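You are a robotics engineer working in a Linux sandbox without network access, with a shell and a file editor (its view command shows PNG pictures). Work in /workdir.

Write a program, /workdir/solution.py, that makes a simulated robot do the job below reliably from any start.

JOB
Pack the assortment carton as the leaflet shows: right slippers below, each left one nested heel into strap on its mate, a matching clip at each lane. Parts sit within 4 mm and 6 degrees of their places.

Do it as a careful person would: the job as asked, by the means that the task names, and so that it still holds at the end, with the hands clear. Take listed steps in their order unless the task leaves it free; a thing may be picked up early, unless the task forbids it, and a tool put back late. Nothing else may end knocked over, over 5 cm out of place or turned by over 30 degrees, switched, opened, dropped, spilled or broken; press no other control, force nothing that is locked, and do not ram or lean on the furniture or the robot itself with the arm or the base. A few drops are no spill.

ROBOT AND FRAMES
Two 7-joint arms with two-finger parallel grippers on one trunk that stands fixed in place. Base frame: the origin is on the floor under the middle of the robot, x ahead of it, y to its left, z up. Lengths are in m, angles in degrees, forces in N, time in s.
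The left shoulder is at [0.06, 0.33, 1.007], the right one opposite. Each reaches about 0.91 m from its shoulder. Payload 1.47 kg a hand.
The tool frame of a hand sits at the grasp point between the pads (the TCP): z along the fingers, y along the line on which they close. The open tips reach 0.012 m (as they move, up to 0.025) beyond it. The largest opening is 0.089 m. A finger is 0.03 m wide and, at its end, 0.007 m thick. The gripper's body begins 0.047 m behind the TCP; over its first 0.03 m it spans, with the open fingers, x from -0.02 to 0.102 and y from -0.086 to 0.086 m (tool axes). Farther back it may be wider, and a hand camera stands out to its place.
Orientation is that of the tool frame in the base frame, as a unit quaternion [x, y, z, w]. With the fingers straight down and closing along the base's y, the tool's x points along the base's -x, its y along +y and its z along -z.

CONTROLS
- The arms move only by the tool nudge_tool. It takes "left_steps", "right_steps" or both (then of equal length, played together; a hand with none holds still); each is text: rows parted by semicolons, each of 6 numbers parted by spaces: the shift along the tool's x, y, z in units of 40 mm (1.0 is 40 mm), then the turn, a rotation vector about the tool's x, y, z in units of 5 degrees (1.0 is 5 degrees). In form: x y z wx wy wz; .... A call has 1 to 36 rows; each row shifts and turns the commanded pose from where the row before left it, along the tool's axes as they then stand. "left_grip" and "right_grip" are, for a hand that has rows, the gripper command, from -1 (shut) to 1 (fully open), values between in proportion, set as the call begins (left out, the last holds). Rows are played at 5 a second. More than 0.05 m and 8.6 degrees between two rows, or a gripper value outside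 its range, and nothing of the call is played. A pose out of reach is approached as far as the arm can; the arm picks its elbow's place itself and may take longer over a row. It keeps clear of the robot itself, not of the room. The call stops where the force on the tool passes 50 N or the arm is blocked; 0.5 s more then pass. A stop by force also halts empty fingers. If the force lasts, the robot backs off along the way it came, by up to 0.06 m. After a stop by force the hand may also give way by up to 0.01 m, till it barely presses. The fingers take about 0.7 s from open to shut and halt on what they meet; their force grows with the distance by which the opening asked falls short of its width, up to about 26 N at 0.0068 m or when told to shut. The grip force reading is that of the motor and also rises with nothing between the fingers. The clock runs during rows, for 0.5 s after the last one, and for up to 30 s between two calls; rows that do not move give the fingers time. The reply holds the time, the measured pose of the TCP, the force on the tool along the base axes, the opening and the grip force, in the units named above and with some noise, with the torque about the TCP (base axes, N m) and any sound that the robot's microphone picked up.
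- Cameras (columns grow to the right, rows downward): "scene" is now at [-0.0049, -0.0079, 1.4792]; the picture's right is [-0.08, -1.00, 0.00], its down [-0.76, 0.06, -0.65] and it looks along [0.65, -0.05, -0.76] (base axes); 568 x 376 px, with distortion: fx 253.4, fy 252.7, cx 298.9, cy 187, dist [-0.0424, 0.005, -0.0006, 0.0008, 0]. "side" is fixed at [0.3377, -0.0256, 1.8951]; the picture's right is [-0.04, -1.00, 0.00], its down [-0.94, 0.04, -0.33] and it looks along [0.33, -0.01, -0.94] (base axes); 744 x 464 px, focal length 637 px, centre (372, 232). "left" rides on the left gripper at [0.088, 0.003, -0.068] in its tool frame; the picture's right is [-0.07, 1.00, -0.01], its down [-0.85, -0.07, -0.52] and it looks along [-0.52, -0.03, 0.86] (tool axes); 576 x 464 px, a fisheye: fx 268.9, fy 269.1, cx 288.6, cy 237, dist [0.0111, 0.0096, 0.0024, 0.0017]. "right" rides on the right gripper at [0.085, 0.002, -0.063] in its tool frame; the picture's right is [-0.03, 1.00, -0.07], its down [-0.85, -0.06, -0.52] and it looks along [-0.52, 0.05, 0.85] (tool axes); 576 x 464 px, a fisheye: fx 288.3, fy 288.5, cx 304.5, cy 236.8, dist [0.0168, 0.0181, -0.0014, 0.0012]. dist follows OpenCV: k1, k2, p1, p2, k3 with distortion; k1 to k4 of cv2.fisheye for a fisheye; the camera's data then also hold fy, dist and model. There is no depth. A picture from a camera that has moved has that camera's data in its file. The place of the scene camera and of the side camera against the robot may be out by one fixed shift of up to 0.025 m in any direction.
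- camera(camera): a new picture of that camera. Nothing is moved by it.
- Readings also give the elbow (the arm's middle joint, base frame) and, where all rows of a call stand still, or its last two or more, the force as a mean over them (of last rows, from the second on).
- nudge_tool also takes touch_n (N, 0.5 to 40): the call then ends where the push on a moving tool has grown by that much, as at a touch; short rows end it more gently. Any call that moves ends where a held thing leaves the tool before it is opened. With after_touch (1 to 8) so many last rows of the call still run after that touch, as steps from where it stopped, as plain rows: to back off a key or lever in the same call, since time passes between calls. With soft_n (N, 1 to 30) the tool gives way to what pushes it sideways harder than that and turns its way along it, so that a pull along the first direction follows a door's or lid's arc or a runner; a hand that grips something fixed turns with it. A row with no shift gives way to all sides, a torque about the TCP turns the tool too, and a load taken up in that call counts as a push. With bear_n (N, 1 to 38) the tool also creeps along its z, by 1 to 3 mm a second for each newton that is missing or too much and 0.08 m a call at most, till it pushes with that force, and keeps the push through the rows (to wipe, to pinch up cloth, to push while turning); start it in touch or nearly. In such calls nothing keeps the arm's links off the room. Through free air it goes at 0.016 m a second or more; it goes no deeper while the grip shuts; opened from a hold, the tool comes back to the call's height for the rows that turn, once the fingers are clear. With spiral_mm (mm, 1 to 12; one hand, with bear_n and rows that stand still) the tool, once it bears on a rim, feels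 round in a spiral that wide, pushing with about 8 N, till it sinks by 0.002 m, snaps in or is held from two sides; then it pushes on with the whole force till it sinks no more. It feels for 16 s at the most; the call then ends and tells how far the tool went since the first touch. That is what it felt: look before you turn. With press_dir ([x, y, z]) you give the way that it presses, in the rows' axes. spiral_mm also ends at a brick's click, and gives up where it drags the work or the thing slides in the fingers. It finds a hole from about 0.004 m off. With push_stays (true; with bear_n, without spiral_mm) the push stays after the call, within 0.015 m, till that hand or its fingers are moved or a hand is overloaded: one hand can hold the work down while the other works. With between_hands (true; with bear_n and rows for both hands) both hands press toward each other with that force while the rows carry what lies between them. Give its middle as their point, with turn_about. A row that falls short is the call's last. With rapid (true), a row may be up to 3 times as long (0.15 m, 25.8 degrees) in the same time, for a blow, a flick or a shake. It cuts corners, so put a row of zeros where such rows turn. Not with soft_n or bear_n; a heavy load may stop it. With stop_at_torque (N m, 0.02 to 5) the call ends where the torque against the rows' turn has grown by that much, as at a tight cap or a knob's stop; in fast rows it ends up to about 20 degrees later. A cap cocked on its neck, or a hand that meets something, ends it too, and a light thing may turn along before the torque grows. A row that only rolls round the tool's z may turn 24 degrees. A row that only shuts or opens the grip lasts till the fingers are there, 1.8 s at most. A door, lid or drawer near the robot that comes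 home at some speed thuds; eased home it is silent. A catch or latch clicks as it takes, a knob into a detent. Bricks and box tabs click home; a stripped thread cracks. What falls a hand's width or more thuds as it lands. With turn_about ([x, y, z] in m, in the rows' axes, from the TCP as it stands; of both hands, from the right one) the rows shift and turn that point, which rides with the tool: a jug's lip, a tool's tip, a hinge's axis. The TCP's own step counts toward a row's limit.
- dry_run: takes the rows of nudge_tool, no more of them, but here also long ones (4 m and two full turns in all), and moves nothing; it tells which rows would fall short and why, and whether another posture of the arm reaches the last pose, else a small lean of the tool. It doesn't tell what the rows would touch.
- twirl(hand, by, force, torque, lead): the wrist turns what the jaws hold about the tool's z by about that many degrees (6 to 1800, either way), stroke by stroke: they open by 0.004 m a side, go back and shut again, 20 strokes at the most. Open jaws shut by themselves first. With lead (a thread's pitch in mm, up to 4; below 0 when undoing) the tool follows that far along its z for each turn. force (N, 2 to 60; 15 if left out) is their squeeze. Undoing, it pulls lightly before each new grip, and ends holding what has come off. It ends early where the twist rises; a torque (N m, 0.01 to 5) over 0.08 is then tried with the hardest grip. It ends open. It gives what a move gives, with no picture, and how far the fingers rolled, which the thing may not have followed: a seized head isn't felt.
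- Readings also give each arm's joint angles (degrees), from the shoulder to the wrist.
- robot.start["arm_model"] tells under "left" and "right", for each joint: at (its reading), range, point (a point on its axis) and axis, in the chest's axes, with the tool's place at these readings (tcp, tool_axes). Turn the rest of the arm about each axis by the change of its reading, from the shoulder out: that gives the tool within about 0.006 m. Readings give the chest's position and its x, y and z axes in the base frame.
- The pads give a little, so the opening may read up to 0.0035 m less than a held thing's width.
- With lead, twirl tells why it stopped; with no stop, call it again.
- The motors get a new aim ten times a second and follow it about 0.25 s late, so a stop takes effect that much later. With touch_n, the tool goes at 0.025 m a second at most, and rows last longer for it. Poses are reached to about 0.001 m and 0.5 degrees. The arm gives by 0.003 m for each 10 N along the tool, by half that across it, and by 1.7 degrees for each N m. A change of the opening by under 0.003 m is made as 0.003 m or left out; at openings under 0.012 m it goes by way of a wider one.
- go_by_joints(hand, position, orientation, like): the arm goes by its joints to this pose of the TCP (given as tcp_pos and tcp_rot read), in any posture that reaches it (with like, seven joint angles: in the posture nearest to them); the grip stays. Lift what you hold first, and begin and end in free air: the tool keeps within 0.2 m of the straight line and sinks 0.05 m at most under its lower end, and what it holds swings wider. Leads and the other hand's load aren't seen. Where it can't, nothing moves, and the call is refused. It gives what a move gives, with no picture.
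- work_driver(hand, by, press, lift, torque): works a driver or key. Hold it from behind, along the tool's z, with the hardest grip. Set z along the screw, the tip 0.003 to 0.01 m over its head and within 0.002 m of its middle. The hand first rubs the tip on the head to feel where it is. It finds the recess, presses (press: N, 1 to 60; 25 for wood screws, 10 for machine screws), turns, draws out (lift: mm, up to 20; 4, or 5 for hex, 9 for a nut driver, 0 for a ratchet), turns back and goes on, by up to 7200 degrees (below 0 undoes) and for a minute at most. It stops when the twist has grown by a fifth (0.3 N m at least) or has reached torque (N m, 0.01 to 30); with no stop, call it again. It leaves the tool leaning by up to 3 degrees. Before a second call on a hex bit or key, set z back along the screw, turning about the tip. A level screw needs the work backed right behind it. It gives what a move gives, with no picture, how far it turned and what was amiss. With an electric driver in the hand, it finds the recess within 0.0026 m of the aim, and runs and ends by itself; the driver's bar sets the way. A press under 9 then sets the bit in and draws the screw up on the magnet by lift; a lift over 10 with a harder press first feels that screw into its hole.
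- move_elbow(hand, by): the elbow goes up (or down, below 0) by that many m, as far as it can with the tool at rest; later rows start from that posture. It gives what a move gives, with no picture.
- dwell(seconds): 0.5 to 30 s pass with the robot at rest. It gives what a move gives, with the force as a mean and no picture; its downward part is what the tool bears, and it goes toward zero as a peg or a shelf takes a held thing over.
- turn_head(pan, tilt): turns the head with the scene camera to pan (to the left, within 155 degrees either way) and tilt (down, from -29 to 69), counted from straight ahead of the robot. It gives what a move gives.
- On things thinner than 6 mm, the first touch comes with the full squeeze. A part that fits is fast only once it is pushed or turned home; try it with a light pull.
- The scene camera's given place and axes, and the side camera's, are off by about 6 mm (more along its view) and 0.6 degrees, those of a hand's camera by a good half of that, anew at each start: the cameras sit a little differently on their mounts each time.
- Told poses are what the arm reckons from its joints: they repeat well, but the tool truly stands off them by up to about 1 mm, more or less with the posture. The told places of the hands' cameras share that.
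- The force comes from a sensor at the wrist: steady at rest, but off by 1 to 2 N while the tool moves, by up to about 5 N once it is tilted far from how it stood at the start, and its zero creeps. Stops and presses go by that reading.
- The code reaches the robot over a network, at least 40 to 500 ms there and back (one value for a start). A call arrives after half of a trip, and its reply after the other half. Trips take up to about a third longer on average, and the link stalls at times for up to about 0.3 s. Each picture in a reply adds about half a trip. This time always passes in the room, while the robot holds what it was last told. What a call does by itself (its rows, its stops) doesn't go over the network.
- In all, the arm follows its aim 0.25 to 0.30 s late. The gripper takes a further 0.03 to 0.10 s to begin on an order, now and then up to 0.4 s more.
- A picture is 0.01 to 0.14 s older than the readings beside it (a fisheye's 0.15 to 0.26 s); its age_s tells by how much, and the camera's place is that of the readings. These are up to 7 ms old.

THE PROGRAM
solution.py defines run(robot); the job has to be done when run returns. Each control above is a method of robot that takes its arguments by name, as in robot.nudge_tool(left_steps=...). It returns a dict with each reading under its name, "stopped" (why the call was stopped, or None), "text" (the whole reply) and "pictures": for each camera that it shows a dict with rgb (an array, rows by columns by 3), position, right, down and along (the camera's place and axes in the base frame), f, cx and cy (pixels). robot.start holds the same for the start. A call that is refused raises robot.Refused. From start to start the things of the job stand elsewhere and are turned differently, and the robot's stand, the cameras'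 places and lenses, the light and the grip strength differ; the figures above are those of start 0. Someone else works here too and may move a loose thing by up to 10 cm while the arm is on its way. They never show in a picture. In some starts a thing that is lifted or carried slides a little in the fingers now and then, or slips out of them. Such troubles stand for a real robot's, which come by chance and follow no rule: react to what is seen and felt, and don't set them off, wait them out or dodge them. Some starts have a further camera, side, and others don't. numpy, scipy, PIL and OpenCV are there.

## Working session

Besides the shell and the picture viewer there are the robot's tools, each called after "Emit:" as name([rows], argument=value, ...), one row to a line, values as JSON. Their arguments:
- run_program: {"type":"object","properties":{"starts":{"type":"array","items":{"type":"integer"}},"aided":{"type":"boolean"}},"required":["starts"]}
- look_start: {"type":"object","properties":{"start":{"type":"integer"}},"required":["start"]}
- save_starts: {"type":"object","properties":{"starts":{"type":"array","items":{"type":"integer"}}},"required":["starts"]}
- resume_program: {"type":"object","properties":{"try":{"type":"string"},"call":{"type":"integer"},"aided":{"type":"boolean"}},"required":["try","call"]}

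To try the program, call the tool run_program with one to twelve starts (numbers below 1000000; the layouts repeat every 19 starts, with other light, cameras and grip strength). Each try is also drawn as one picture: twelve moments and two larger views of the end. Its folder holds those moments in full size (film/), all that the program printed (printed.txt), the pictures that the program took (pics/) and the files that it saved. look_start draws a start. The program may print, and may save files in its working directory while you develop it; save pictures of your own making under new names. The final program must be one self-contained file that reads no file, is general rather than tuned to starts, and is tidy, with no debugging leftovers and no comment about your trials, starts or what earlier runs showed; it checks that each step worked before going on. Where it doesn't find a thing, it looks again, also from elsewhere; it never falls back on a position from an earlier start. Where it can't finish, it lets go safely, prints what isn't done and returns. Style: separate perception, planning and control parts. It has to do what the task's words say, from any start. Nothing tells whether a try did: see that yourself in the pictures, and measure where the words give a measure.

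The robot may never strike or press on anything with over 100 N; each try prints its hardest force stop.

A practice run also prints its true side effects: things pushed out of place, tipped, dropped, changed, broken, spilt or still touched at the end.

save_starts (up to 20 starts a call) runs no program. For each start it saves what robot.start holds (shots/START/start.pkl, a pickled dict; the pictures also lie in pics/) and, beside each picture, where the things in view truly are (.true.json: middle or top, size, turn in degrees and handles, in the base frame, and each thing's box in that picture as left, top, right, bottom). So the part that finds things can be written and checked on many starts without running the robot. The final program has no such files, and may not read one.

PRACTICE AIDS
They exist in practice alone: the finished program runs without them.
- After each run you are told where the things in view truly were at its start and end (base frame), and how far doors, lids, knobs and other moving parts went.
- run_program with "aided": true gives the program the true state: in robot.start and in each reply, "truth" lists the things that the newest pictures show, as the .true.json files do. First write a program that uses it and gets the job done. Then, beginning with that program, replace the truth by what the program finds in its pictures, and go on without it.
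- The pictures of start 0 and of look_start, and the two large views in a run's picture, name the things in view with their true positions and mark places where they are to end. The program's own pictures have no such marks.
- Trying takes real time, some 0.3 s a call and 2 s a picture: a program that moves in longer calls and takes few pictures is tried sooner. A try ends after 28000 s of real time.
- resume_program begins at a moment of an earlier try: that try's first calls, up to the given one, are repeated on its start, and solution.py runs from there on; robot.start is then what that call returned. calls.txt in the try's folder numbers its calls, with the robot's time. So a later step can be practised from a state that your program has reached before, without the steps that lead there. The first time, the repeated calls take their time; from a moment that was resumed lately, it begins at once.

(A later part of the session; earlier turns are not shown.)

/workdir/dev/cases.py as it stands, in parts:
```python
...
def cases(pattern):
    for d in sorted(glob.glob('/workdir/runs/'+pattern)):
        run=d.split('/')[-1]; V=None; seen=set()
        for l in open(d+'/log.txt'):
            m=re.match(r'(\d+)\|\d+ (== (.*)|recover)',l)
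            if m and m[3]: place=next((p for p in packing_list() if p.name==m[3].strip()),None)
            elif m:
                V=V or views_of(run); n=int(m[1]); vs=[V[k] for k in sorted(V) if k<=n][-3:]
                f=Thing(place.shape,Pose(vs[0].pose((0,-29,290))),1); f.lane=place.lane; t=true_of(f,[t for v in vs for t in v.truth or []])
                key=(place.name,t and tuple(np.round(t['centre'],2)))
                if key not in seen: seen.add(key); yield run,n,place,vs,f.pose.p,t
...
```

```bash
cd /workdir && ./seg 027_start115 56 440 170 | grep -v "votes\|carton " | head -190
```

```text
58|123 track piece 0.91 [-0.1 -0.1 -0 ] t0 T[-0.6 -0.8 0.3] y0.1 t0
61|131 grip w14.7/28 [15 42 -10 88 10 50 8] twist -14 slack 100
63|136 SABOTAGE piece [718 -71 848]
65|138 TROUBLE the part has slipped out of the fingers
65|138 == far end piece
71|149 cands piece
0.59 [54 3 11] t92 T[-0.1 0.8 1.3] y-0.1 t90
0.40 [10 -16 19] t72 T[1 7.7 -45.2] y-0.1 t90
0.19 [31 -1 67] t0 T[6 21 -54.1] y-0.0 t90
79|181 cands piece
0.80 [54 3 11] t92 T[-0.1 0.8 1 ] y-0.1 t90
0.63 [85 -63 11] t90X T[-72.4 0.7 1 ] y-0.1 t90
0.18 [277 -180 28] t0 T[-283.6 29.3 -15.7] y-31.7 t90
79|181 confirm piece 0.81 [53 3 12] [-0 -1 0] y-70 T[-0 -0.5 -0.9] y-0.1 t90 None
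79|181 == far end piece
79|181 carry left put_end_piece HANDOVER lean 0 w45 gcost 22 cost 49 [-80 62 130] -175 t45
82|210 track piece 0.84 [0.6 0 -1 ] t90 T[-0.6 -0.5 0.1] y-0.1 t90
85|218 grip w44.4/28 [28 69 -6 42 6 68 134] twist 136 slack 9
88|226 load piece w44.0/28 assumed T[0 -0.2 0.6] y0.1 t45 own t45
90|230 track piece 0.83 [-0.4 -1.3 -1.3] t45 T[-0.2 0.6 1.5] y-0.3 t45
93|237 grip w14.7/28 [-2 30 22 101 47 46 -16] twist -28 slack 156
99|253 load piece w14.7/28 assumed T[0.7 -0 1.4] y0.4 t0 own t0
110|274 track piece 0.82 [-0.2 0.4 0.1] t0 T[1.1 -1.1 0.3] y0.4 t0
110|274 at [-93.7 0.2 0.1] -0.3
110|274 == far end piece
121|302 felt [0.7 -4.1 -2.6] [-0 -0.1 -0 ] 2 True
127|312 track piece 0.63 [-0.3 -0 -0 ] t0 T[0 -0.1 0.4] y0.1 t0
127|312 at [-0 0.3 -0 ] 0.0
127|312 == near end piece
127|312 carry right put_end_piece lean 0 w15 gcost 0 cost 15 [-54 0 4] 65 t0
129|315 track piece 0.92 [0.1 -0.1 -0 ] t0 T[-0.7 -0.9 0.3] y0.2 t0
132|323 grip w14.7/27 [6 35 -6 102 5 44 11] twist -15 slack 147
134|325 SABOTAGE piece [637 -323 870]
135|327 EXTRA {'heard': 'thud'}
135|327 TEXT heard: thud [9 26 -2 95 1 59 1]
136|328 TROUBLE the part has slipped out of the fingers
136|328 == near end piece
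142|340 cands piece
0.91 [-24 -257 22] t0 T[0.2 -1.3 1.2] y0.5 t0
0.91 [-24 -257 22] t180 T[0.3 1.3 -1.2] y0.5 t0
0.85 [-24 -257 22] t0 T[-0.2 1.3 1.3] y-179.5 t0
150|374 cands piece
0.84 [-24 -257 22] t0 T[0.1 -1.2 1.1] y0.5 t0
0.78 [-24 -257 22] t0 T[-0 1.3 0.9] y-179.5 t0
0.38 [-23 -288 37] t90 T[-5.2 -14.1 -28.9] y0.5 t0
150|374 confirm piece 0.83 [-24 -257 23] [0 0 1] y-12 T[-0.1 -1.3 0.4] y0.5 t0 None
150|374 == near end piece
150|374 carry right put_end_piece lean 0 w15 gcost 0 cost 15 [-54 0 4] 65 t0
152|399 track piece 0.92 [0 0 -0] t0 T[-0.1 -1.3 0.4] y0.4 t0
155|406 grip w14.7/28 [-4 35 6 101 -5 44 16] twist -14 slack 144
158|412 load piece w14.7/28 assumed T[-1.3 -0.7 -4.6] y-0.0 t0 own t0
161|419 felt [0.2 0.3 -4.8] [0.1 0.1 -0 ] 1 True
170|435 track piece 0.86 [-0.5 0.6 0.1] t0 T[-0.3 0.5 0.3] y0.0 t0
170|435 at [73.5 -0.5 0.1] 0.1
170|435 == near end piece
179|454 track piece 0.77 [-0.3 -0.1 0 ] t0 T[-0.7 1.1 0.3] y0.1 t0
179|454 at [0.1 -0.3 0 ] -0.0
179|454 == inspect
188|470 present piece 0.53
188|470 present piece 0.79
188|470 == right divider
190|474 carry left put_divider lean 20 w3 gcost 5 cost 5 [0 -72 4] 180 t0
192|476 track divider 0.78 [-0 -0.6 -0 ] t0 T[0.3 0.8 0.7] y-0.4 t0
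195|484 grip w2.9/24 [2 49 22 82 -35 35 33] twist 11 slack 90
197|486 SABOTAGE divider [741 111 860]
199|489 TROUBLE the part has slipped out of the fingers
199|489 == right divider
205|502 cands divider
0.55 [44 218 33] t0 T[0.8 3.8 -0 ] y0.2 t6
0.50 [45 198 41] t48 T[-1.5 16.8 6.8] y-1.0 t6
0.50 [45 198 41] t49 T[1.4 -16.8 6.8] y-1.0 t6
214|534 cands divider
0.69 [44 218 33] t0 T[0.6 3.2 0.2] y0.1 t6
0.45 [45 233 35] t31 T[0.9 -4.6 -3.6] y0.0 t0
0.41 [73 216 33] t2 T[29.3 2 0.8] y0.2 t6
214|534 confirm divider 0.67 [44 218 33] [-0 0 1] y173 T[0.6 3.2 0 ] y0.1 t6 None
214|534 == right divider
214|534 carry left put_divider lean 20 w3 gcost 0 cost 49 [0 -72 4] 180 t0
216|553 track divider 0.16 [-31.3 -3.3 -0 ] t0 T[32 0.9 -0.3] y0.2 t6
216|553 TROUBLE the part is not where it should be
216|553 == right divider
222|567 cands divider
0.48 [-131 20 14] t79X T[160.9 -40.9 -166 ] y88.3 t90
0.44 [43 204 20] t85 T[-0 14.1 -8.8] y-1.7 t6
0.36 [44 165 4] t26 T[-1.9 8.9 22.6] y-1.7 t90
231|597 cands divider
0.53 [43 204 20] t85 T[-0.1 14.2 -9.1] y-1.8 t6
0.39 [43 183 21] t89 T[0.5 0.7 -0.1] y0.2 t90
0.39 [42 150 11] t68X T[0.2 -3.1 34 ] y-1.7 t90
231|597 confirm divider 0.54 [43 204 20] [0 1 0.1] y-5 T[0.2 13.4 -9.6] y-1.7 t6 None
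231|597 == right divider
231|597 carry left put_divider lean 20 w3 gcost 0 cost 118 [0 -72 4] 180 t0
233|615 track divider 0.85 [0.1 -0.5 -0 ] t0 T[0.5 3.7 0 ] y0.2 t6
236|621 felt [7.6 0.5 -18.1] [0.1 0.4 0.1] 1 True
236|621 TROUBLE the fingers met something on their way down
237|623 == right divider
243|637 cands divider
0.80 [45 218 33] t0 T[0.3 3.5 0.1] y0.3 t6
0.56 [45 215 33] t6 T[-0.5 -0.6 0.2] y0.2 t6
0.47 [33 182 34] t78 T[-9.7 12 -3.9] y0.3 t90
252|667 cands divider
0.74 [44 218 33] t0 T[-0.2 3.1 0.3] y0.2 t6
0.51 [9 218 33] t3 T[-34.7 1.8 0.5] y0.2 t6
0.49 [45 233 36] t31 T[0.2 -4.4 -4.6] y0.3 t0
252|667 confirm divider 0.80 [45 215 33] [-0 0.1 1 ] y173 T[0.3 0.5 0.4] y0.2 t6 None
252|667 == right divider
252|667 carry left put_divider lean 25 w3 gcost 5 cost 130 [0 -72 4] 180 t0
254|686 track divider 0.85 [0.2 -0.3 0 ] t6 T[0.2 0.9 0.4] y0.2 t6
257|692 felt [9.2 0.4 -21.1] [0.1 0.3 0 ] 1 True
257|692 TROUBLE the fingers met something on their way down
258|694 == right divider
264|707 cands divider
0.87 [46 215 33] t6 T[0.6 0.6 0.5] y0.3 t6
0.54 [46 216 32] t5 T[-0.8 -1.1 1.5] y0.3 t6
0.45 [39 182 32] t79 T[-4.6 10.4 -3.4] y0.3 t90
273|738 cands divider
0.70 [46 215 33] t6 T[0.6 0.6 0.4] y0.3 t6
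0.49 [89 216 33] t2 T[43.2 2.4 0.4] y0.3 t6
0.47 [5 219 33] t2 T[-40.3 2.4 0.4] y0.3 t6
273|738 confirm divider 0.70 [46 215 33] [-0 0.1 1 ] y173 T[0.5 0.5 0.3] y0.3 t6 None
273|738 == right divider
273|738 carry left put_divider lean 20 w3 gcost 5 cost 129 [0 -72 4] 180 t0
275|756 track divider 0.82 [0.1 0 0 ] t6 T[0.5 0.5 0.3] y0.3 t6
278|763 felt [6 0.2 -16.3] [0.4 0.4 0 ] 1 True
278|763 TROUBLE the fingers met something on their way down
279|765 == middle divider
288|786 cands divider
0.82 [47 215 33] t6 T[0.3 0.3 0.4] y0.3 t6
0.44 [43 244 32] t2 T[2.8 -3.6 2.4] y0.3 t4
0.43 [43 181 32] t79 T[-1.8 9.9 -3.9] y0.3 t90
297|818 cands divider
0.84 [47 215 33] t6 T[0.3 -0 0.4] y0.3 t6
0.58 [47 233 36] t32 T[1.1 -5.2 -5.4] y0.3 t4
0.53 [46 231 36] t25 T[-0.6 9.1 2.1] y0.3 t4
297|818 confirm divider 0.78 [46 218 33] [-0 0 1] y173 T[-0.1 2.8 0.1] y0.3 t6 None
297|818 == middle divider
297|818 carry left put_divider lean 15 w3 gcost 5 cost 127 [0 0 4] 180 t0
299|839 track divider 0.84 [-0.3 -0.1 -0 ] t0 T[0.2 3 0.1] y0.3 t6
302|847 grip w2.9/25 [24 50 -12 78 10 38 4] twist 8 slack 74
305|852 load divider w2.9/24 assumed T[1 0.5 1.2] y0.2 t0 own t0
308|860 felt [1.5 0.7 -3.3] [0.5 0.2 -0.2] 0 False
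314|867 track divider 0.66 [-0.2 -0.5 -0 ] t0 T[-0.1 0.7 1.1] y-0.1 t0
314|867 at [0.2 0.6 -0 ] 0.2
314|867 == left divider
314|867 carry left put_divider lean 20 w3 gcost 0 cost 0 [0 72 4] 180 t0
316|870 track divider 0.35 [13.4 -4.7 0 ] t0 T[-15 -4.5 0.6] y0.3 t4
316|870 TROUBLE the part is not where it should be
316|870 == left divider
322|883 cands divider
0.70 [44 189 21] t90X T[-0.1 -0.2 0.7] y0.1 t90
0.64 [46 249 34] t4 T[0 -1 0.7] y0.3 t4
0.64 [46 249 34] t4 T[-0.1 1 0.7] y0.3 t4
331|914 cands divider
0.70 [47 248 34] t4 T[-0.3 -0.5 1 ] y0.3 t4
0.66 [47 249 33] t2 T[0.5 1.5 1.5] y0.3 t4
0.65 [45 188 21] t90X T[0.6 -0.8 0.1] y0.1 t90
331|914 confirm divider 0.58 [47 250 34] [0 -0 1] y-7 T[-0.4 -2.1 1 ] y0.3 t4 None
331|914 == left divider
331|914 carry left put_divider lean 20 w3 gcost 0 cost 0 [0 72 4] 0 t0
333|935 track divider 0.63 [-0.4 0.4 -0 ] t0 T[-0 -2.4 1 ] y0.3 t4
336|943 grip w2.9/25 [18 46 -6 87 4 27 4] twist 6 slack 100
339|948 load divider w2.9/24 assumed T[-0.6 -0.9 0.1] y-0.3 t0 own t0
342|956 felt [2.4 -0.5 -3.7] [-0.3 0.1 0.1] 0 False
348|964 track divider 0.79 [1.3 0.9 -0 ] t0 T[-0.6 -1.1 0.8] y0.3 t0
348|964 at [1.3 1 -0 ] -0.1
348|964 == right divider
348|964 carry left put_divider HANDOVER lean 3 w56 gcost 37 cost 37 [-79 62 130] 5 t45
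350|968 track divider 0.48 [1.9 -0 0.4] t87 T[-0.8 0.3 11.3] y-1.0 t90
353|976 grip w2.9/24 [22 39 -4 94 8 46 7] twist 13 slack 120
354|979 TROUBLE the fingers did not find the part
355|981 MISS None [-1.4 -2.7 5.8] [22 34 -5 92 7 54 8]
355|981 == right divider
361|995 cands divider
0.69 [46 187 12] t66 T[0.8 1.9 0.4] y0.6 t65
0.58 [45 241 20] t81 T[-0.4 -14.2 52.2] y0.7 t65
0.53 [46 210 16] t86 T[-0.9 -0.1 -23.4] y1.8 t65
370|1026 cands divider
0.72 [46 186 12] t66 T[0.8 1.7 0.7] y0.6 t65
0.48 [46 210 15] t85 T[-0.7 -1.4 -23.1] y1.7 t65
0.41 [-15 209 15] t85 T[59.4 -1.4 -23.1] y1.6 t65
370|1026 confirm divider 0.74 [46 187 13] [-0 0.9 0.4] y176 T[0.8 1.2 0.3] y0.6 t65 None
370|1026 == right divider
370|1026 TROUBLE no hand can take the part
370|1026 == right divider
376|1059 cands divider
0.69 [46 187 13] t65 T[0.9 1.5 -0.1] y0.7 t65
0.39 [47 158 -4] t57 T[1.2 -0.6 32.9] y1.9 t65
0.38 [47 202 34] t42 T[-1.7 2.3 -24.9] y1.8 t65
385|1091 cands divider
0.76 [46 187 13] t65 T[0.9 1.3 0.2] y0.6 t65
```

```bash
cd /workdir && ls runs/027_start115 runs/027_start115/film | head -40; cat dev/show.py; sed -n 1,200p dev/spy.py
```

```text
runs/027_start115:
calls.txt
film
film.png
log.txt
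pics
printed.txt
solution.py
state.pkl
views.pkl

runs/027_start115/film:
00_0s.png
01_41s.png
02_70s.png
03_129s.png
04_218s.png
05_272s.png
06_399s.png
07_494s.png
08_691s.png
09_955s.png
10_1079s.png
11_1176s.png
"""python dev/show.py 024_start107 141 143 [k=scale] : views by call number with the known things drawn"""
import sys; sys.path.insert(0,'/workdir/dev')
from data import *
run=sys.argv[1]; V=views_of(run); ims=[]; opt=dict(a.split('=') for a in sys.argv[2:] if '=' in a)
for n in (int(a) for a in sys.argv[2:] if '=' not in a):
    n=max(k for k in V if k<=n); v=V[n]; im=bgr(v)
    if opt.get('d'):
        b=bench_of(run,n)
        for t in b.parts: draw(im,v,t,screens=b.boxes(t))
    cv2.putText(im,str(n),(5,20),0,0.6,(0,255,255),2); ims.append(im)
save(ims,int(opt.get('c',2)),float(opt.get('k',1)))

import pickle, time
np.set_printoptions(suppress=True, linewidth=200, precision=1)
LOG = open('log.txt', 'w'); STATE = dict(n=0, t=0, t0=time.time())
def note(*a):
    s = ' '.join(str(x) for x in a); print('%d|%.0f' % (STATE['n'], STATE['t']), '\n   '.join(' '.join(l.split()) for l in s.split('\n')).replace('[ ', '['), file=LOG, flush=True)
def rv(R): return Rotation.from_matrix(R).as_rotvec(degrees=True)
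KEYS = {END_PIECE: 'piece', DIVIDER: 'divider', RIGHT_SLIPPER: 'right-foot', LEFT_SLIPPER: 'left-foot', CLIP: 'clip'}
COL = ['pink', 'green', 'blue', 'white']
def name(t): return KEYS.get(t.shape, '?').replace('-foot', '') + ('' if t.lane is None else '-' + COL[t.lane])
def true_of(f, T):
    c = [t for t in T if KEYS.get(f.shape, '?') in t['name'] and (f.lane is None or COL[f.lane] in t['name'])]
    return min(c, key=lambda t: np.linalg.norm(vec(*t['centre'])*1e3 - f.middle), default=None)
def versus(f, *views):
    t = true_of(f, [t for v in views for t in getattr(v, 'truth', None) or []])
    if t is None: return '-'
    return 'T%s y%.1f t%d' % ((vec(*t['centre'])*1e3 - f.middle) @ f.pose.R, wrap(t['yaw'] - f.pose.yaw, f.shape.period), t['tilt'])
def heard(arm, r):
    arm.text = r['text']
    extra = {k: v for k, v in r.items() if not k.startswith(('left', 'right', 'chest', 'head', 'truth', 'pictures', 'text', 'time', 'stop'))}
    if r['stopped'] and 'as much' not in r['stopped']: note('STOP', r['stopped'][:70], 'w%.1f' % arm.opening, arm.force, np.round(r[arm.side + '_joint angles']))
    if extra: note('EXTRA', str(extra)[:150])
    odd = [l for l in r['text'].split('\n') if l.strip() and not l.startswith(('left_', 'right_', 'chest', 'head', 'time_s')) and l != r['stopped'] and 'joints allow' not in l and 'as much as' not in l and 'left the tool' not in l]
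    if odd: note('TEXT', ' / '.join(odd)[:300], arm.joints.round())
class Spy:
    def __init__(s, robot): s.r = robot; s.Refused = robot.Refused; s.start = robot.start
    def __getattr__(s, k):
        def call(**kw):
            STATE['n'] += 1; r = getattr(s.r, k)(**kw); STATE['t'] = r.get('time_s', STATE['t'])
            if k == 'camera': s.last = r
            return r
        return call
VIEWS = None
def keep(arm, view):
    global VIEWS
    r = arm.robot.last; view.truth, view.number = r.get('truth'), STATE['n']; VIEWS = VIEWS or open('views.pkl', 'wb')
    p = dict(r['pictures'][arm.side]); p['rgb'] = cv2.imencode('.jpg', np.asarray(p['rgb'], np.uint8), [cv2.IMWRITE_JPEG_QUALITY, 93, cv2.IMWRITE_JPEG_SAMPLING_FACTOR, cv2.IMWRITE_JPEG_SAMPLING_FACTOR_444])[1]
    pickle.dump((STATE['n'], p, view.hand.p, view.hand.R, view.opening, arm.mount_error.p, arm.mount_error.R, view.cast, view.truth, arm.load and freeze(arm.load)), VIEWS); VIEWS.flush()
def thaw_thing(f):
    t = Thing({v: k for k, v in KEYS.items()}.get(f[0], CARTON), Pose(f[1], f[2]), f[3], f[4]); t.lane = f[5]; return t
def thaw_more(b, S):
    if 'spots' in S: b.missing = [thaw_thing(f) for f in S['missing']]; b.spots = S['spots']; b.fixtures = [Box(Pose(p, R), lo, hi) for p, R, lo, hi in S['fixtures']]
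def freeze(t): return (KEYS.get(t.shape), t.pose.p, t.pose.R, t.scale, t.match, t.lane)
def snapshot(P):
    b = P.bench
    STATE.setdefault('snaps', {})[STATE['n']] = dict(carton=freeze(b.carton), parts=[freeze(t) for t in b.parts], tints=b.lane_tints, leaflet=(b.leaflet.pose.p, b.leaflet.pose.R, b.leaflet.low, b.leaflet.high),
        missing=[freeze(t) for t in b.missing], spots=list(b.spots), fixtures=[(x.pose.p, x.pose.R, x.low, x.high) for x in b.fixtures],
        arms={a.side: (a.mount.p, a.mount.R, a.mount_error.p, a.mount_error.R, a.cast) for a in P.arms})
    pickle.dump(STATE, open('state.pkl', 'wb'))
def verdict(P):
    if not P.bench or not P.bench.leaflet: return
    b = P.bench; snapshot(P)
    if not any(a.load for a in P.arms):
        for a in P.arms: P.park(a)
    T = P.arms[0].robot.camera(camera='scene').get('truth'); worst = 0; out = []
    for place in P.places:
        f = Thing(place.shape, place.pose(b), b.scale); f.lane = place.lane; part = P.part_for(place); t = true_of(f, T or [])
        if t:
            e = (vec(*t['centre'])*1e3 - f.at(0, -1.0*(place.shape in SLIPPERS), f.shape.size[2]/2)) @ b.carton.pose.R; a = np.hypot(wrap(t['yaw'] - f.pose.yaw, f.shape.period), t['tilt']); d = np.linalg.norm(e)
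        elif part: (d, a), e = place.error(b, part), 'own'
        else: d, a, e = 99, 99, 'lost'
        worst = max(worst, d/4, a/6); out.append('\n%s %s d%.1f a%.1f%s' % (name(f), e, d, a, ' BAD' if d > 4 or a > 6 else ''))
    note('VERDICT', 'OK' if worst < 1 else 'FAIL', '%.2f' % worst, 'real %.0fs' % (time.time() - STATE['t0']), *out)
```

```bash
cd /workdir && python dev/show.py 027_start115 208 212 233 246 366 370 d=0 c=2 k=1.2
```

```text
(no output)
```

View /workdir/v/a.png

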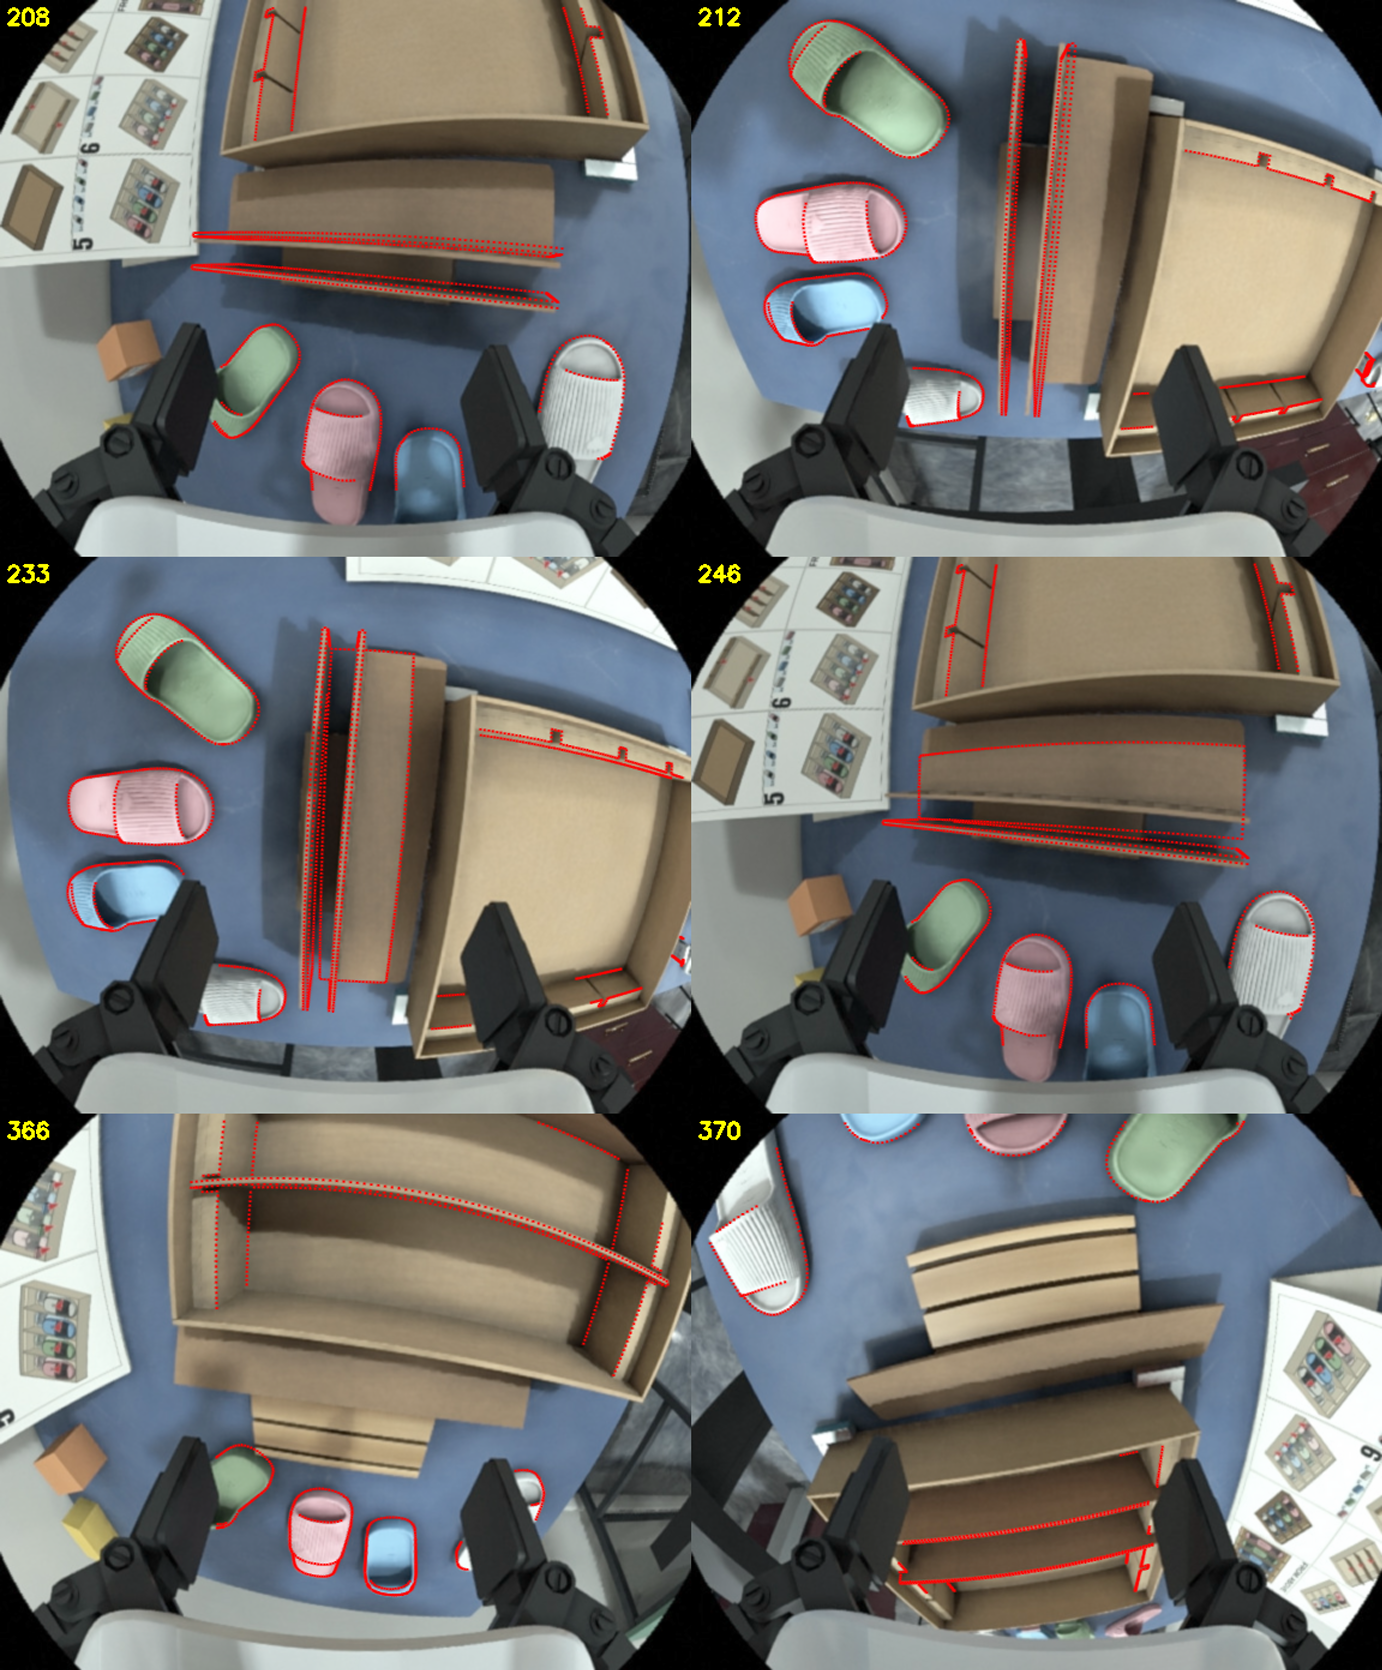

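```bash
cd /workdir && ./seg 027_start114 90 600 150 | grep -v "votes\|carton \|cands\|^0\.[0-4]" | head -130
```

```text
91|196 track piece 0.56 [0.9 -0 -0 ] t0 T[-0.5 0.4 0.9] y0.7 t0
91|196 at [-0 -0.9 -0 ] -0.0
91|196 == near end piece
91|196 carry right put_end_piece lean 0 w15 gcost 0 cost 15 [-55 0 4] 65 t0
93|199 track piece 0.91 [-0.1 0.4 -0 ] t0 T[-0.3 -0.4 0.5] y-0.2 t0
96|207 grip w14.8/27 [6 42 -4 88 4 50 -2] twist -0 slack 104
97|208 SABOTAGE piece [679 -290 829]
99|211 TROUBLE the part has slipped out of the fingers
100|212 == near end piece
0.67 [-7 -211 8] t79 T[1.2 -1.1 -2.7] y-0.1 t90
0.67 [-7 -211 6] t96 T[0.9 3.3 2 ] y-0.1 t90
0.74 [-6 -213 6] t90 T[0.5 3.1 1.1] y-0.2 t90
0.58 [66 -206 6] t90 T[-71.5 3.3 1.1] y-0.2 t90
114|258 confirm piece 0.56 [-6 -212 8] [-0 -1 -0] y3 T[0.8 -0.9 -1.5] y0.0 t90 None
114|258 == near end piece
114|258 carry right put_end_piece HANDOVER lean 0 w46 gcost 29 cost 61 [-80 45 130] 2 t45
116|285 track piece 0.87 [0.4 0 0.1] t90 T[0.3 -0.9 -1.6] y-0.2 t90
119|292 felt [0.4 0.3 -6.9] [0.3 0.4 0.2] 1 True
119|292 TROUBLE the fingers met something on their way down
120|293 == near end piece
0.62 [-7 -214 8] t90 T[1.2 -0.9 0 ] y-0.2 t90
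0.62 [-7 -214 8] t90 T[1.3 1.1 0.1] y-0.1 t90
0.69 [-6 -213 6] t90 T[0.7 2.9 1 ] y-0.2 t90
0.62 [-7 -212 8] t90 T[0.9 -0.9 -1.8] y-0.2 t90
0.54 [66 -207 6] t90 T[-71.5 3.1 0.9] y-0.2 t90
134|340 confirm piece 0.61 [-7 -212 8] [-0 -1 -0] y3 T[0.8 -0.8 -1.8] y-0.2 t90 None
134|340 == near end piece
134|340 carry left put_end_piece HANDOVER lean 30 w46 gcost 58 cost 92 [-80 45 130] -148 t45
138|378 track piece 0.91 [2.3 0 -3 ] t90 T[-1.4 -0.9 1.2] y-0.4 t90
141|385 grip w44.8/27 [50 71 17 46 -52 57 -95] twist -125 slack 17
145|400 load piece w44.8/28 assumed T[-0.6 0.6 0.2] y0.1 t45 own t45
147|404 track piece 0.86 [-4.5 0.4 0.4] t45 T[2.5 0.3 -0.1] y-0.1 t45
150|412 grip w15.2/28 [-0 52 25 65 25 79 -20] twist 2 slack 45
156|427 load piece w14.8/28 assumed T[2.9 -0.9 -0.5] y-0.4 t0 own t0
167|449 track piece 0.79 [1 0.3 0 ] t0 T[-0.9 -0.1 0.9] y0.4 t0
167|449 at [73.8 1 0 ] -0.7
167|449 == near end piece
176|469 track piece 0.65 [1 -0.3 -0 ] t0 T[-0.7 -0.1 1 ] y0.8 t0
176|469 at [0.3 1 -0 ] -0.0
176|469 == inspect
185|484 present piece 0.53
185|484 present piece 0.71
185|484 == right divider
185|484 carry left put_divider lean 20 w3 gcost 5 cost 5 [0 -73 4] 180 t0
187|487 track divider 0.91 [-0.9 -0.4 0 ] t0 T[0.3 1 1 ] y0.6 t0
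190|495 grip w2.8/24 [-1 40 18 98 -27 25 23] twist 4 slack 138
193|501 load divider w2.8/25 assumed T[0.7 0.1 0.8] y-0.5 t0 own t0
196|509 felt [2 0.3 -3.9] [-0.2 0.4 -0.2] 0 False
202|517 track divider 0.72 [-0.7 -0.6 -0 ] t0 T[0 0.8 1.5] y0.7 t0
202|517 at [0.7 0.6 -0 ] 0.0
202|517 == middle divider
202|517 carry left put_divider lean 15 w3 gcost 5 cost 5 [0 0 4] 180 t0
204|520 track divider 0.85 [-0.3 -0.9 -0 ] t0 T[-0.4 0.7 1 ] y-0.2 t0
207|528 grip w2.8/25 [-1 42 16 94 -19 32 14] twist 2 slack 120
209|532 SABOTAGE divider [702 93 864]
211|534 TROUBLE the part has slipped out of the fingers
211|534 == middle divider
0.57 [1 101 53] t90 T[-0.4 -1.3 -1.2] y0.2 t90
0.63 [-2 -163 29] t0 T[-3 -89.5 5 ] y0.6 t0
0.59 [4 100 53] t90 T[1.9 -1.3 -0.7] y0.1 t90
231|602 confirm divider 0.00 [-5 -162 29] [0 0 1] y178 T[-5 -88.4 5 ] y1.1 t0 None
231|602 confirm divider 0.63 [3 100 52] [-0 1 -0] y172 T[1.8 -0 -0.9] y0.3 t90 None
231|602 == middle divider
231|602 carry left rake lean 0 w0 gcost 0 cost 87 [1 57 52] 173 t90
234|630 felt [-0.1 -0.8 -12.1] [0.2 0.2 -0.1] 1 True
236|633 == middle divider
0.64 [3 93 52] t90 T[1.5 0.1 0.8] y0.5 t90
0.54 [0 -159 34] t0 T[-0.5 -84.1 0 ] y0.7 t0
0.80 [-14 -157 34] t0 T[-15.5 -82 0 ] y0.4 t0
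0.58 [4 93 52] t90 T[1.8 0 0.6] y0.4 t90
250|673 confirm divider 0.80 [-14 -157 34] [-0 -0 1] y179 T[-15 -82 0] y0.4 t0 None
250|673 == middle divider
250|673 carry right put_divider lean 20 w3 gcost 0 cost 66 [0 0 4] 180 t0
253|694 track divider 0.14 [3 0.1 -0 ] t0 T[-19.8 -81.7 0 ] y-0.9 t0
253|694 TROUBLE the part is not where it should be
253|694 == middle divider
0.56 [-10 -150 34] t0X T[-10.8 -74.9 0 ] y0.8 t0
0.89 [-19 -158 34] t0 T[-20.4 -82.8 0 ] y0.5 t0
0.51 [2 93 51] t88 T[0.1 1.4 -0.7] y0.4 t90
274|767 confirm divider 0.89 [-19 -158 34] [0 0 1] y179 T[-20.2 -82.8 0 ] y0.5 t0 None
274|767 == middle divider
274|767 carry right put_divider lean 20 w3 gcost 0 cost 106 [0 0 4] 180 t0
277|790 track divider 0.09 [-52.4 -13.9 0 ] t0 T[34.9 -67.5 0 ] y2.8 t0
277|790 TROUBLE the part is not where it should be
277|790 == middle divider
0.75 [-19 -158 34] t0 T[-20.2 -82.7 0 ] y0.3 t0
0.50 [3 93 51] t90 T[1.2 0.5 -0.6] y0.4 t90
308|903 confirm divider 0.75 [-19 -158 34] [0 0 1] y179 T[-20.3 -82.7 0 ] y0.3 t0 None
308|903 == middle divider
313|929 carry right put_divider lean 20 w3 gcost 0 cost 110 [0 0 4] 180 t0
315|933 track divider 0.15 [-10.2 0.2 -0 ] t0 T[-11.9 -82.6 0 ] y-0.9 t0
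315|933 TROUBLE the part is not where it should be
315|933 == middle divider
0.74 [-19 -157 34] t0 T[-19.8 -82 0 ] y0.3 t0
352|1072 confirm divider 0.00 [-20 -157 34] [0 0 1] y178 T[-20.5 -81.8 0 ] y0.7 t0 None
352|1072 confirm divider 0.46 [1 137 78] [0 -0.5 0.9] y-8 T[5.5 -26.1 -43.7] y0.4 t90 None
352|1072 == middle divider
355|1093 carry left put_divider lean 20 w3 gcost 5 cost 5 [0 0 4] 0 t0
357|1096 track divider 0.59 [-2.8 1.2 0.7] t29 T[8.3 -27.2 -44.4] y0.5 t90
360|1104 grip w0.0/22 [10 34 6 100 46 29 -27] twist 16 slack 151
361|1106 TROUBLE the fingers did not find the part
362|1107 == left divider
0.80 [-144 1 29] t0 T[-75.5 -144.9 5 ] y-89.1 t0
0.50 [-2 94 52] t90 T[-3.3 0.3 -0.5] y0.3 t90
377|1150 confirm divider 0.52 [-16 96 50] [0 -1 0] y172 T[-17.6 -1.8 1 ] y0.3 t90 None
377|1150 == left divider
380|1174 carry left rake lean 0 w0 gcost 0 cost 77 [-12 94 49] 173 t88
383|1186 felt [-0 -1.6 -13.8] [-0 -0.2 0.2] 1 True
385|1190 == left divider
0.74 [-25 -164 29] t0 T[-25.7 -86.4 5 ] y0.6 t0
400|1230 confirm divider 0.58 [-9 -151 38] [-0 -0 1] y-2 T[9.5 73.9 -2.2] y0.7 t0 None
400|1230 == left divider
405|1256 carry left put_divider lean 20 w3 gcost 0 cost 0 [0 73 4] 180 t0
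407|1259 track divider 0.86 [-1.1 -1.6 -0 ] t0 T[0 1.7 1 ] y-0.3 t0
410|1266 grip w2.8/25 [14 38 -4 100 6 22 -4] twist -0 slack 140
413|1272 load divider w2.8/25 assumed T[0.4 -0.1 0.8] y-0.2 t0 own t0
416|1277 felt [16.7 0.3 -45.7] [0.1 0 0.2] 1 True
419|1282 felt [17.3 0 -45.6] [-0.2 0 -0.4] 1 True
422|1287 felt [16.4 0.2 -45.9] [0.1 0 0.2] 1 True
425|1292 felt [16.4 0.2 -45.7] [-0.1 0 0.2] 1 True
428|1297 felt [16.8 -0.2 -45.7] [0.1 0 -0.2] 1 True
431|1302 felt [16.7 0.2 -45.9] [0 0.1 0.1] 1 True
432|1304 felt [1.4 -0.6 -1 ] [-0.3 0 -0.1] 0 False
436|1311 felt [19.1 -0.6 -44.5] [-0.1 0.6 -0.4] 3 True
436|1311 TROUBLE the divider did not go into its grooves
438|1318 felt [0.9 0.1 -1.7] [-0.1 0 0.3] 0 False
440|1322 == left divider
0.60 [26 260 34] t0 T[0.2 0.6 0.9] y0.4 t0
0.68 [-150 -32 34] t0 T[-34.1 -151.8 0 ] y-87.2 t0
0.66 [26 260 34] t0 T[0.6 0.4 0.7] y0.4 t0
```

```bash
cd /workdir && for b in 019 020 021 022 024 025 026; do for d in runs/${b}_*; do [ -f $d/log.txt ] && grep -H -B2 "STOP.*LEFT\|left the tool" $d/log.txt | grep "STOP" | sed 's/runs\///; s/\/log.txt//' | cut -c1-110; done; done | awk '{print}' | head -70
```

```text
019_start17:110|200 STOP stopped in row 5 (left hand): the held thing left the tool; the comman w43.6 [0.3 -0.
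020_start19:67|150 STOP stopped in row 16 (right hand): the held thing left the tool; the comm w0.0 [0.1 0. 0.
020_start19:265|568 STOP stopped in row 5 (left hand): the held thing left the tool; the comman w43.6 [0.2 -0.
020_start19:299|633 STOP stopped in row 5 (left hand): the held thing left the tool; the comman w46.4 [-0.1 -0
020_start19:337|711 STOP stopped in row 1 (right hand): the held thing left the tool; the comma w49.1 [-0.2 0.
020_start19:353|743 STOP stopped in row 5 (right hand): the held thing left the tool; the comma w47.6 [-0.6 0.
020_start19:502|1052 STOP stopped in row 2 (right hand): the held thing left the tool; the comma w43.9 [-0.6 -
020_start19:503|1053 STOP stopped in row 3 (right hand): the held thing left the tool; the comma w42.0 [0.2 0.
020_start19:519|1084 STOP stopped in row 5 (right hand): the held thing left the tool; the comma w44.9 [-0.3 0
020_start19:577|1211 STOP stopped in row 6 (left hand): the held thing left the tool; the comman w53.2 [-0.4 0
020_start19:697|1465 STOP stopped in row 5 (right hand): the held thing left the tool; the comma w46.8 [0.5 0.
020_start2:184|409 STOP stopped in row 5 (right hand): the held thing left the tool; the comma w44.9 [-0.3 0.3
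020_start2:224|488 STOP stopped in row 1 (left hand): the held thing left the tool; the comman w43.7 [0.2 0.2 
020_start2:271|592 STOP stopped in row 2 (right hand): the held thing left the tool; the comma w48.5 [-0.1 0.2
020_start2:383|839 STOP stopped in row 2 (right hand): the held thing left the tool; the comma w49.9 [-0.1 0.2
020_start2:385|841 STOP stopped in row 1 (right hand): the held thing left the tool; the comma w54.5 [0.1 0.4 
020_start2:433|944 STOP stopped in row 2 (right hand): the held thing left the tool; the comma w49.7 [-0.1 0.2
020_start2:463|1006 STOP stopped in row 5 (left hand): the held thing left the tool; the comman w44.9 [0.9 0.5
020_start2:517|1128 STOP stopped in row 4 (left hand): the held thing left the tool; the comman w44.9 [0.9 0.6
020_start4:213|554 STOP stopped in row 23 (right hand): the held thing left the tool; the comm w42.4 [-0.2 -0.
020_start4:430|1178 STOP stopped in row 27 (left hand): the held thing left the tool; the comma w45.1 [-0.4 -2
020_start4:437|1193 STOP stopped in row 22 (left hand): the held thing left the tool; the comma w42.1 [-0.1 -2
020_start4:480|1297 STOP stopped in row 18 (right hand): the held thing left the tool; the comm w42.4 [-0.4 -1
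020_start4:639|1754 STOP stopped in row 17 (right hand): the held thing left the tool; the comm w43.2 [-0.6 -1
020_start4:818|2204 STOP stopped in row 16 (left hand): the held thing left the tool; the comma w42.1 [0.1 -0.
021_start4:55|145 STOP stopped in row 21 (left hand): the held thing left the tool; the comma w42.4 [0.2 -0.2 
022_start101:801|2240 STOP stopped in row 5 (right hand): the held thing left the tool; the comma w13.2 [-2.9 
022_start102:544|1202 STOP stopped in row 5 (right hand): the held thing left the tool; the comma w0.0 [-0.1 -
022_start105:198|473 STOP stopped in row 5 (left hand): the held thing left the tool; the comman w47.4 [0.3 0.
022_start105:323|774 STOP stopped in row 2 (left hand): the held thing left the tool; the comman w0.0 [-0.8 -0
022_start105:527|1233 STOP stopped in row 6 (left hand): the held thing left the tool; the comman w0.0 [-0.1 -
022_start105:652|1516 STOP stopped in row 12 (right hand): the held thing left the tool; the comm w0.0 [0.6 -0
022_start107:480|1006 STOP stopped in row 5 (left hand): the held thing left the tool; the comman w44.5 [0. 0.
022_start107:499|1039 STOP stopped in row 3 (right hand): the held thing left the tool; the comma w8.8 [1. -0.
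022_start107:542|1131 STOP stopped in row 4 (right hand): the held thing left the tool; the comma w6.8 [0.8 0.
022_start107:634|1324 STOP stopped in row 2 (left hand): the held thing left the tool; the comman w0.0 [0.1 0.
022_start108:181|383 STOP stopped in row 4 (left hand): the held thing left the tool; the comman w7.6 [-0.1 -0
022_start108:393|849 STOP stopped in row 3 (left hand): the held thing left the tool; the comman w0.0 [0. -0.6
022_start108:408|875 STOP stopped in row 4 (left hand): the held thing left the tool; the comman w0.0 [-0.2 -0
022_start108:423|900 STOP stopped in row 4 (left hand): the held thing left the tool; the comman w0.0 [-0.4 -0
022_start110:196|469 STOP stopped in row 5 (left hand): the held thing left the tool; the comman w50.9 [-0.1 -
022_start111:289|676 STOP stopped in row 22 (left hand): the held thing left the tool; the comma w0.0 [0.6 0.1
022_start111:564|1339 STOP stopped in row 6 (left hand): the held thing left the tool; the comman w0.0 [0.1 -0
022_start111:672|1580 STOP stopped in row 9 (right hand): the held thing left the tool; the comma w0.0 [-0.8 -
024_start104:213|563 STOP stopped in row 23 (right hand): the held thing left the tool; the comm w61.2 [-1.3 0
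024_start107:248|546 STOP stopped in row 6 (right hand): the held thing left the tool; the comma w69.2 [0.2 0.
024_start111:98|234 STOP stopped in row 15 (right hand): the held thing left the tool; the comm w0.0 [-0.3 -0.
```

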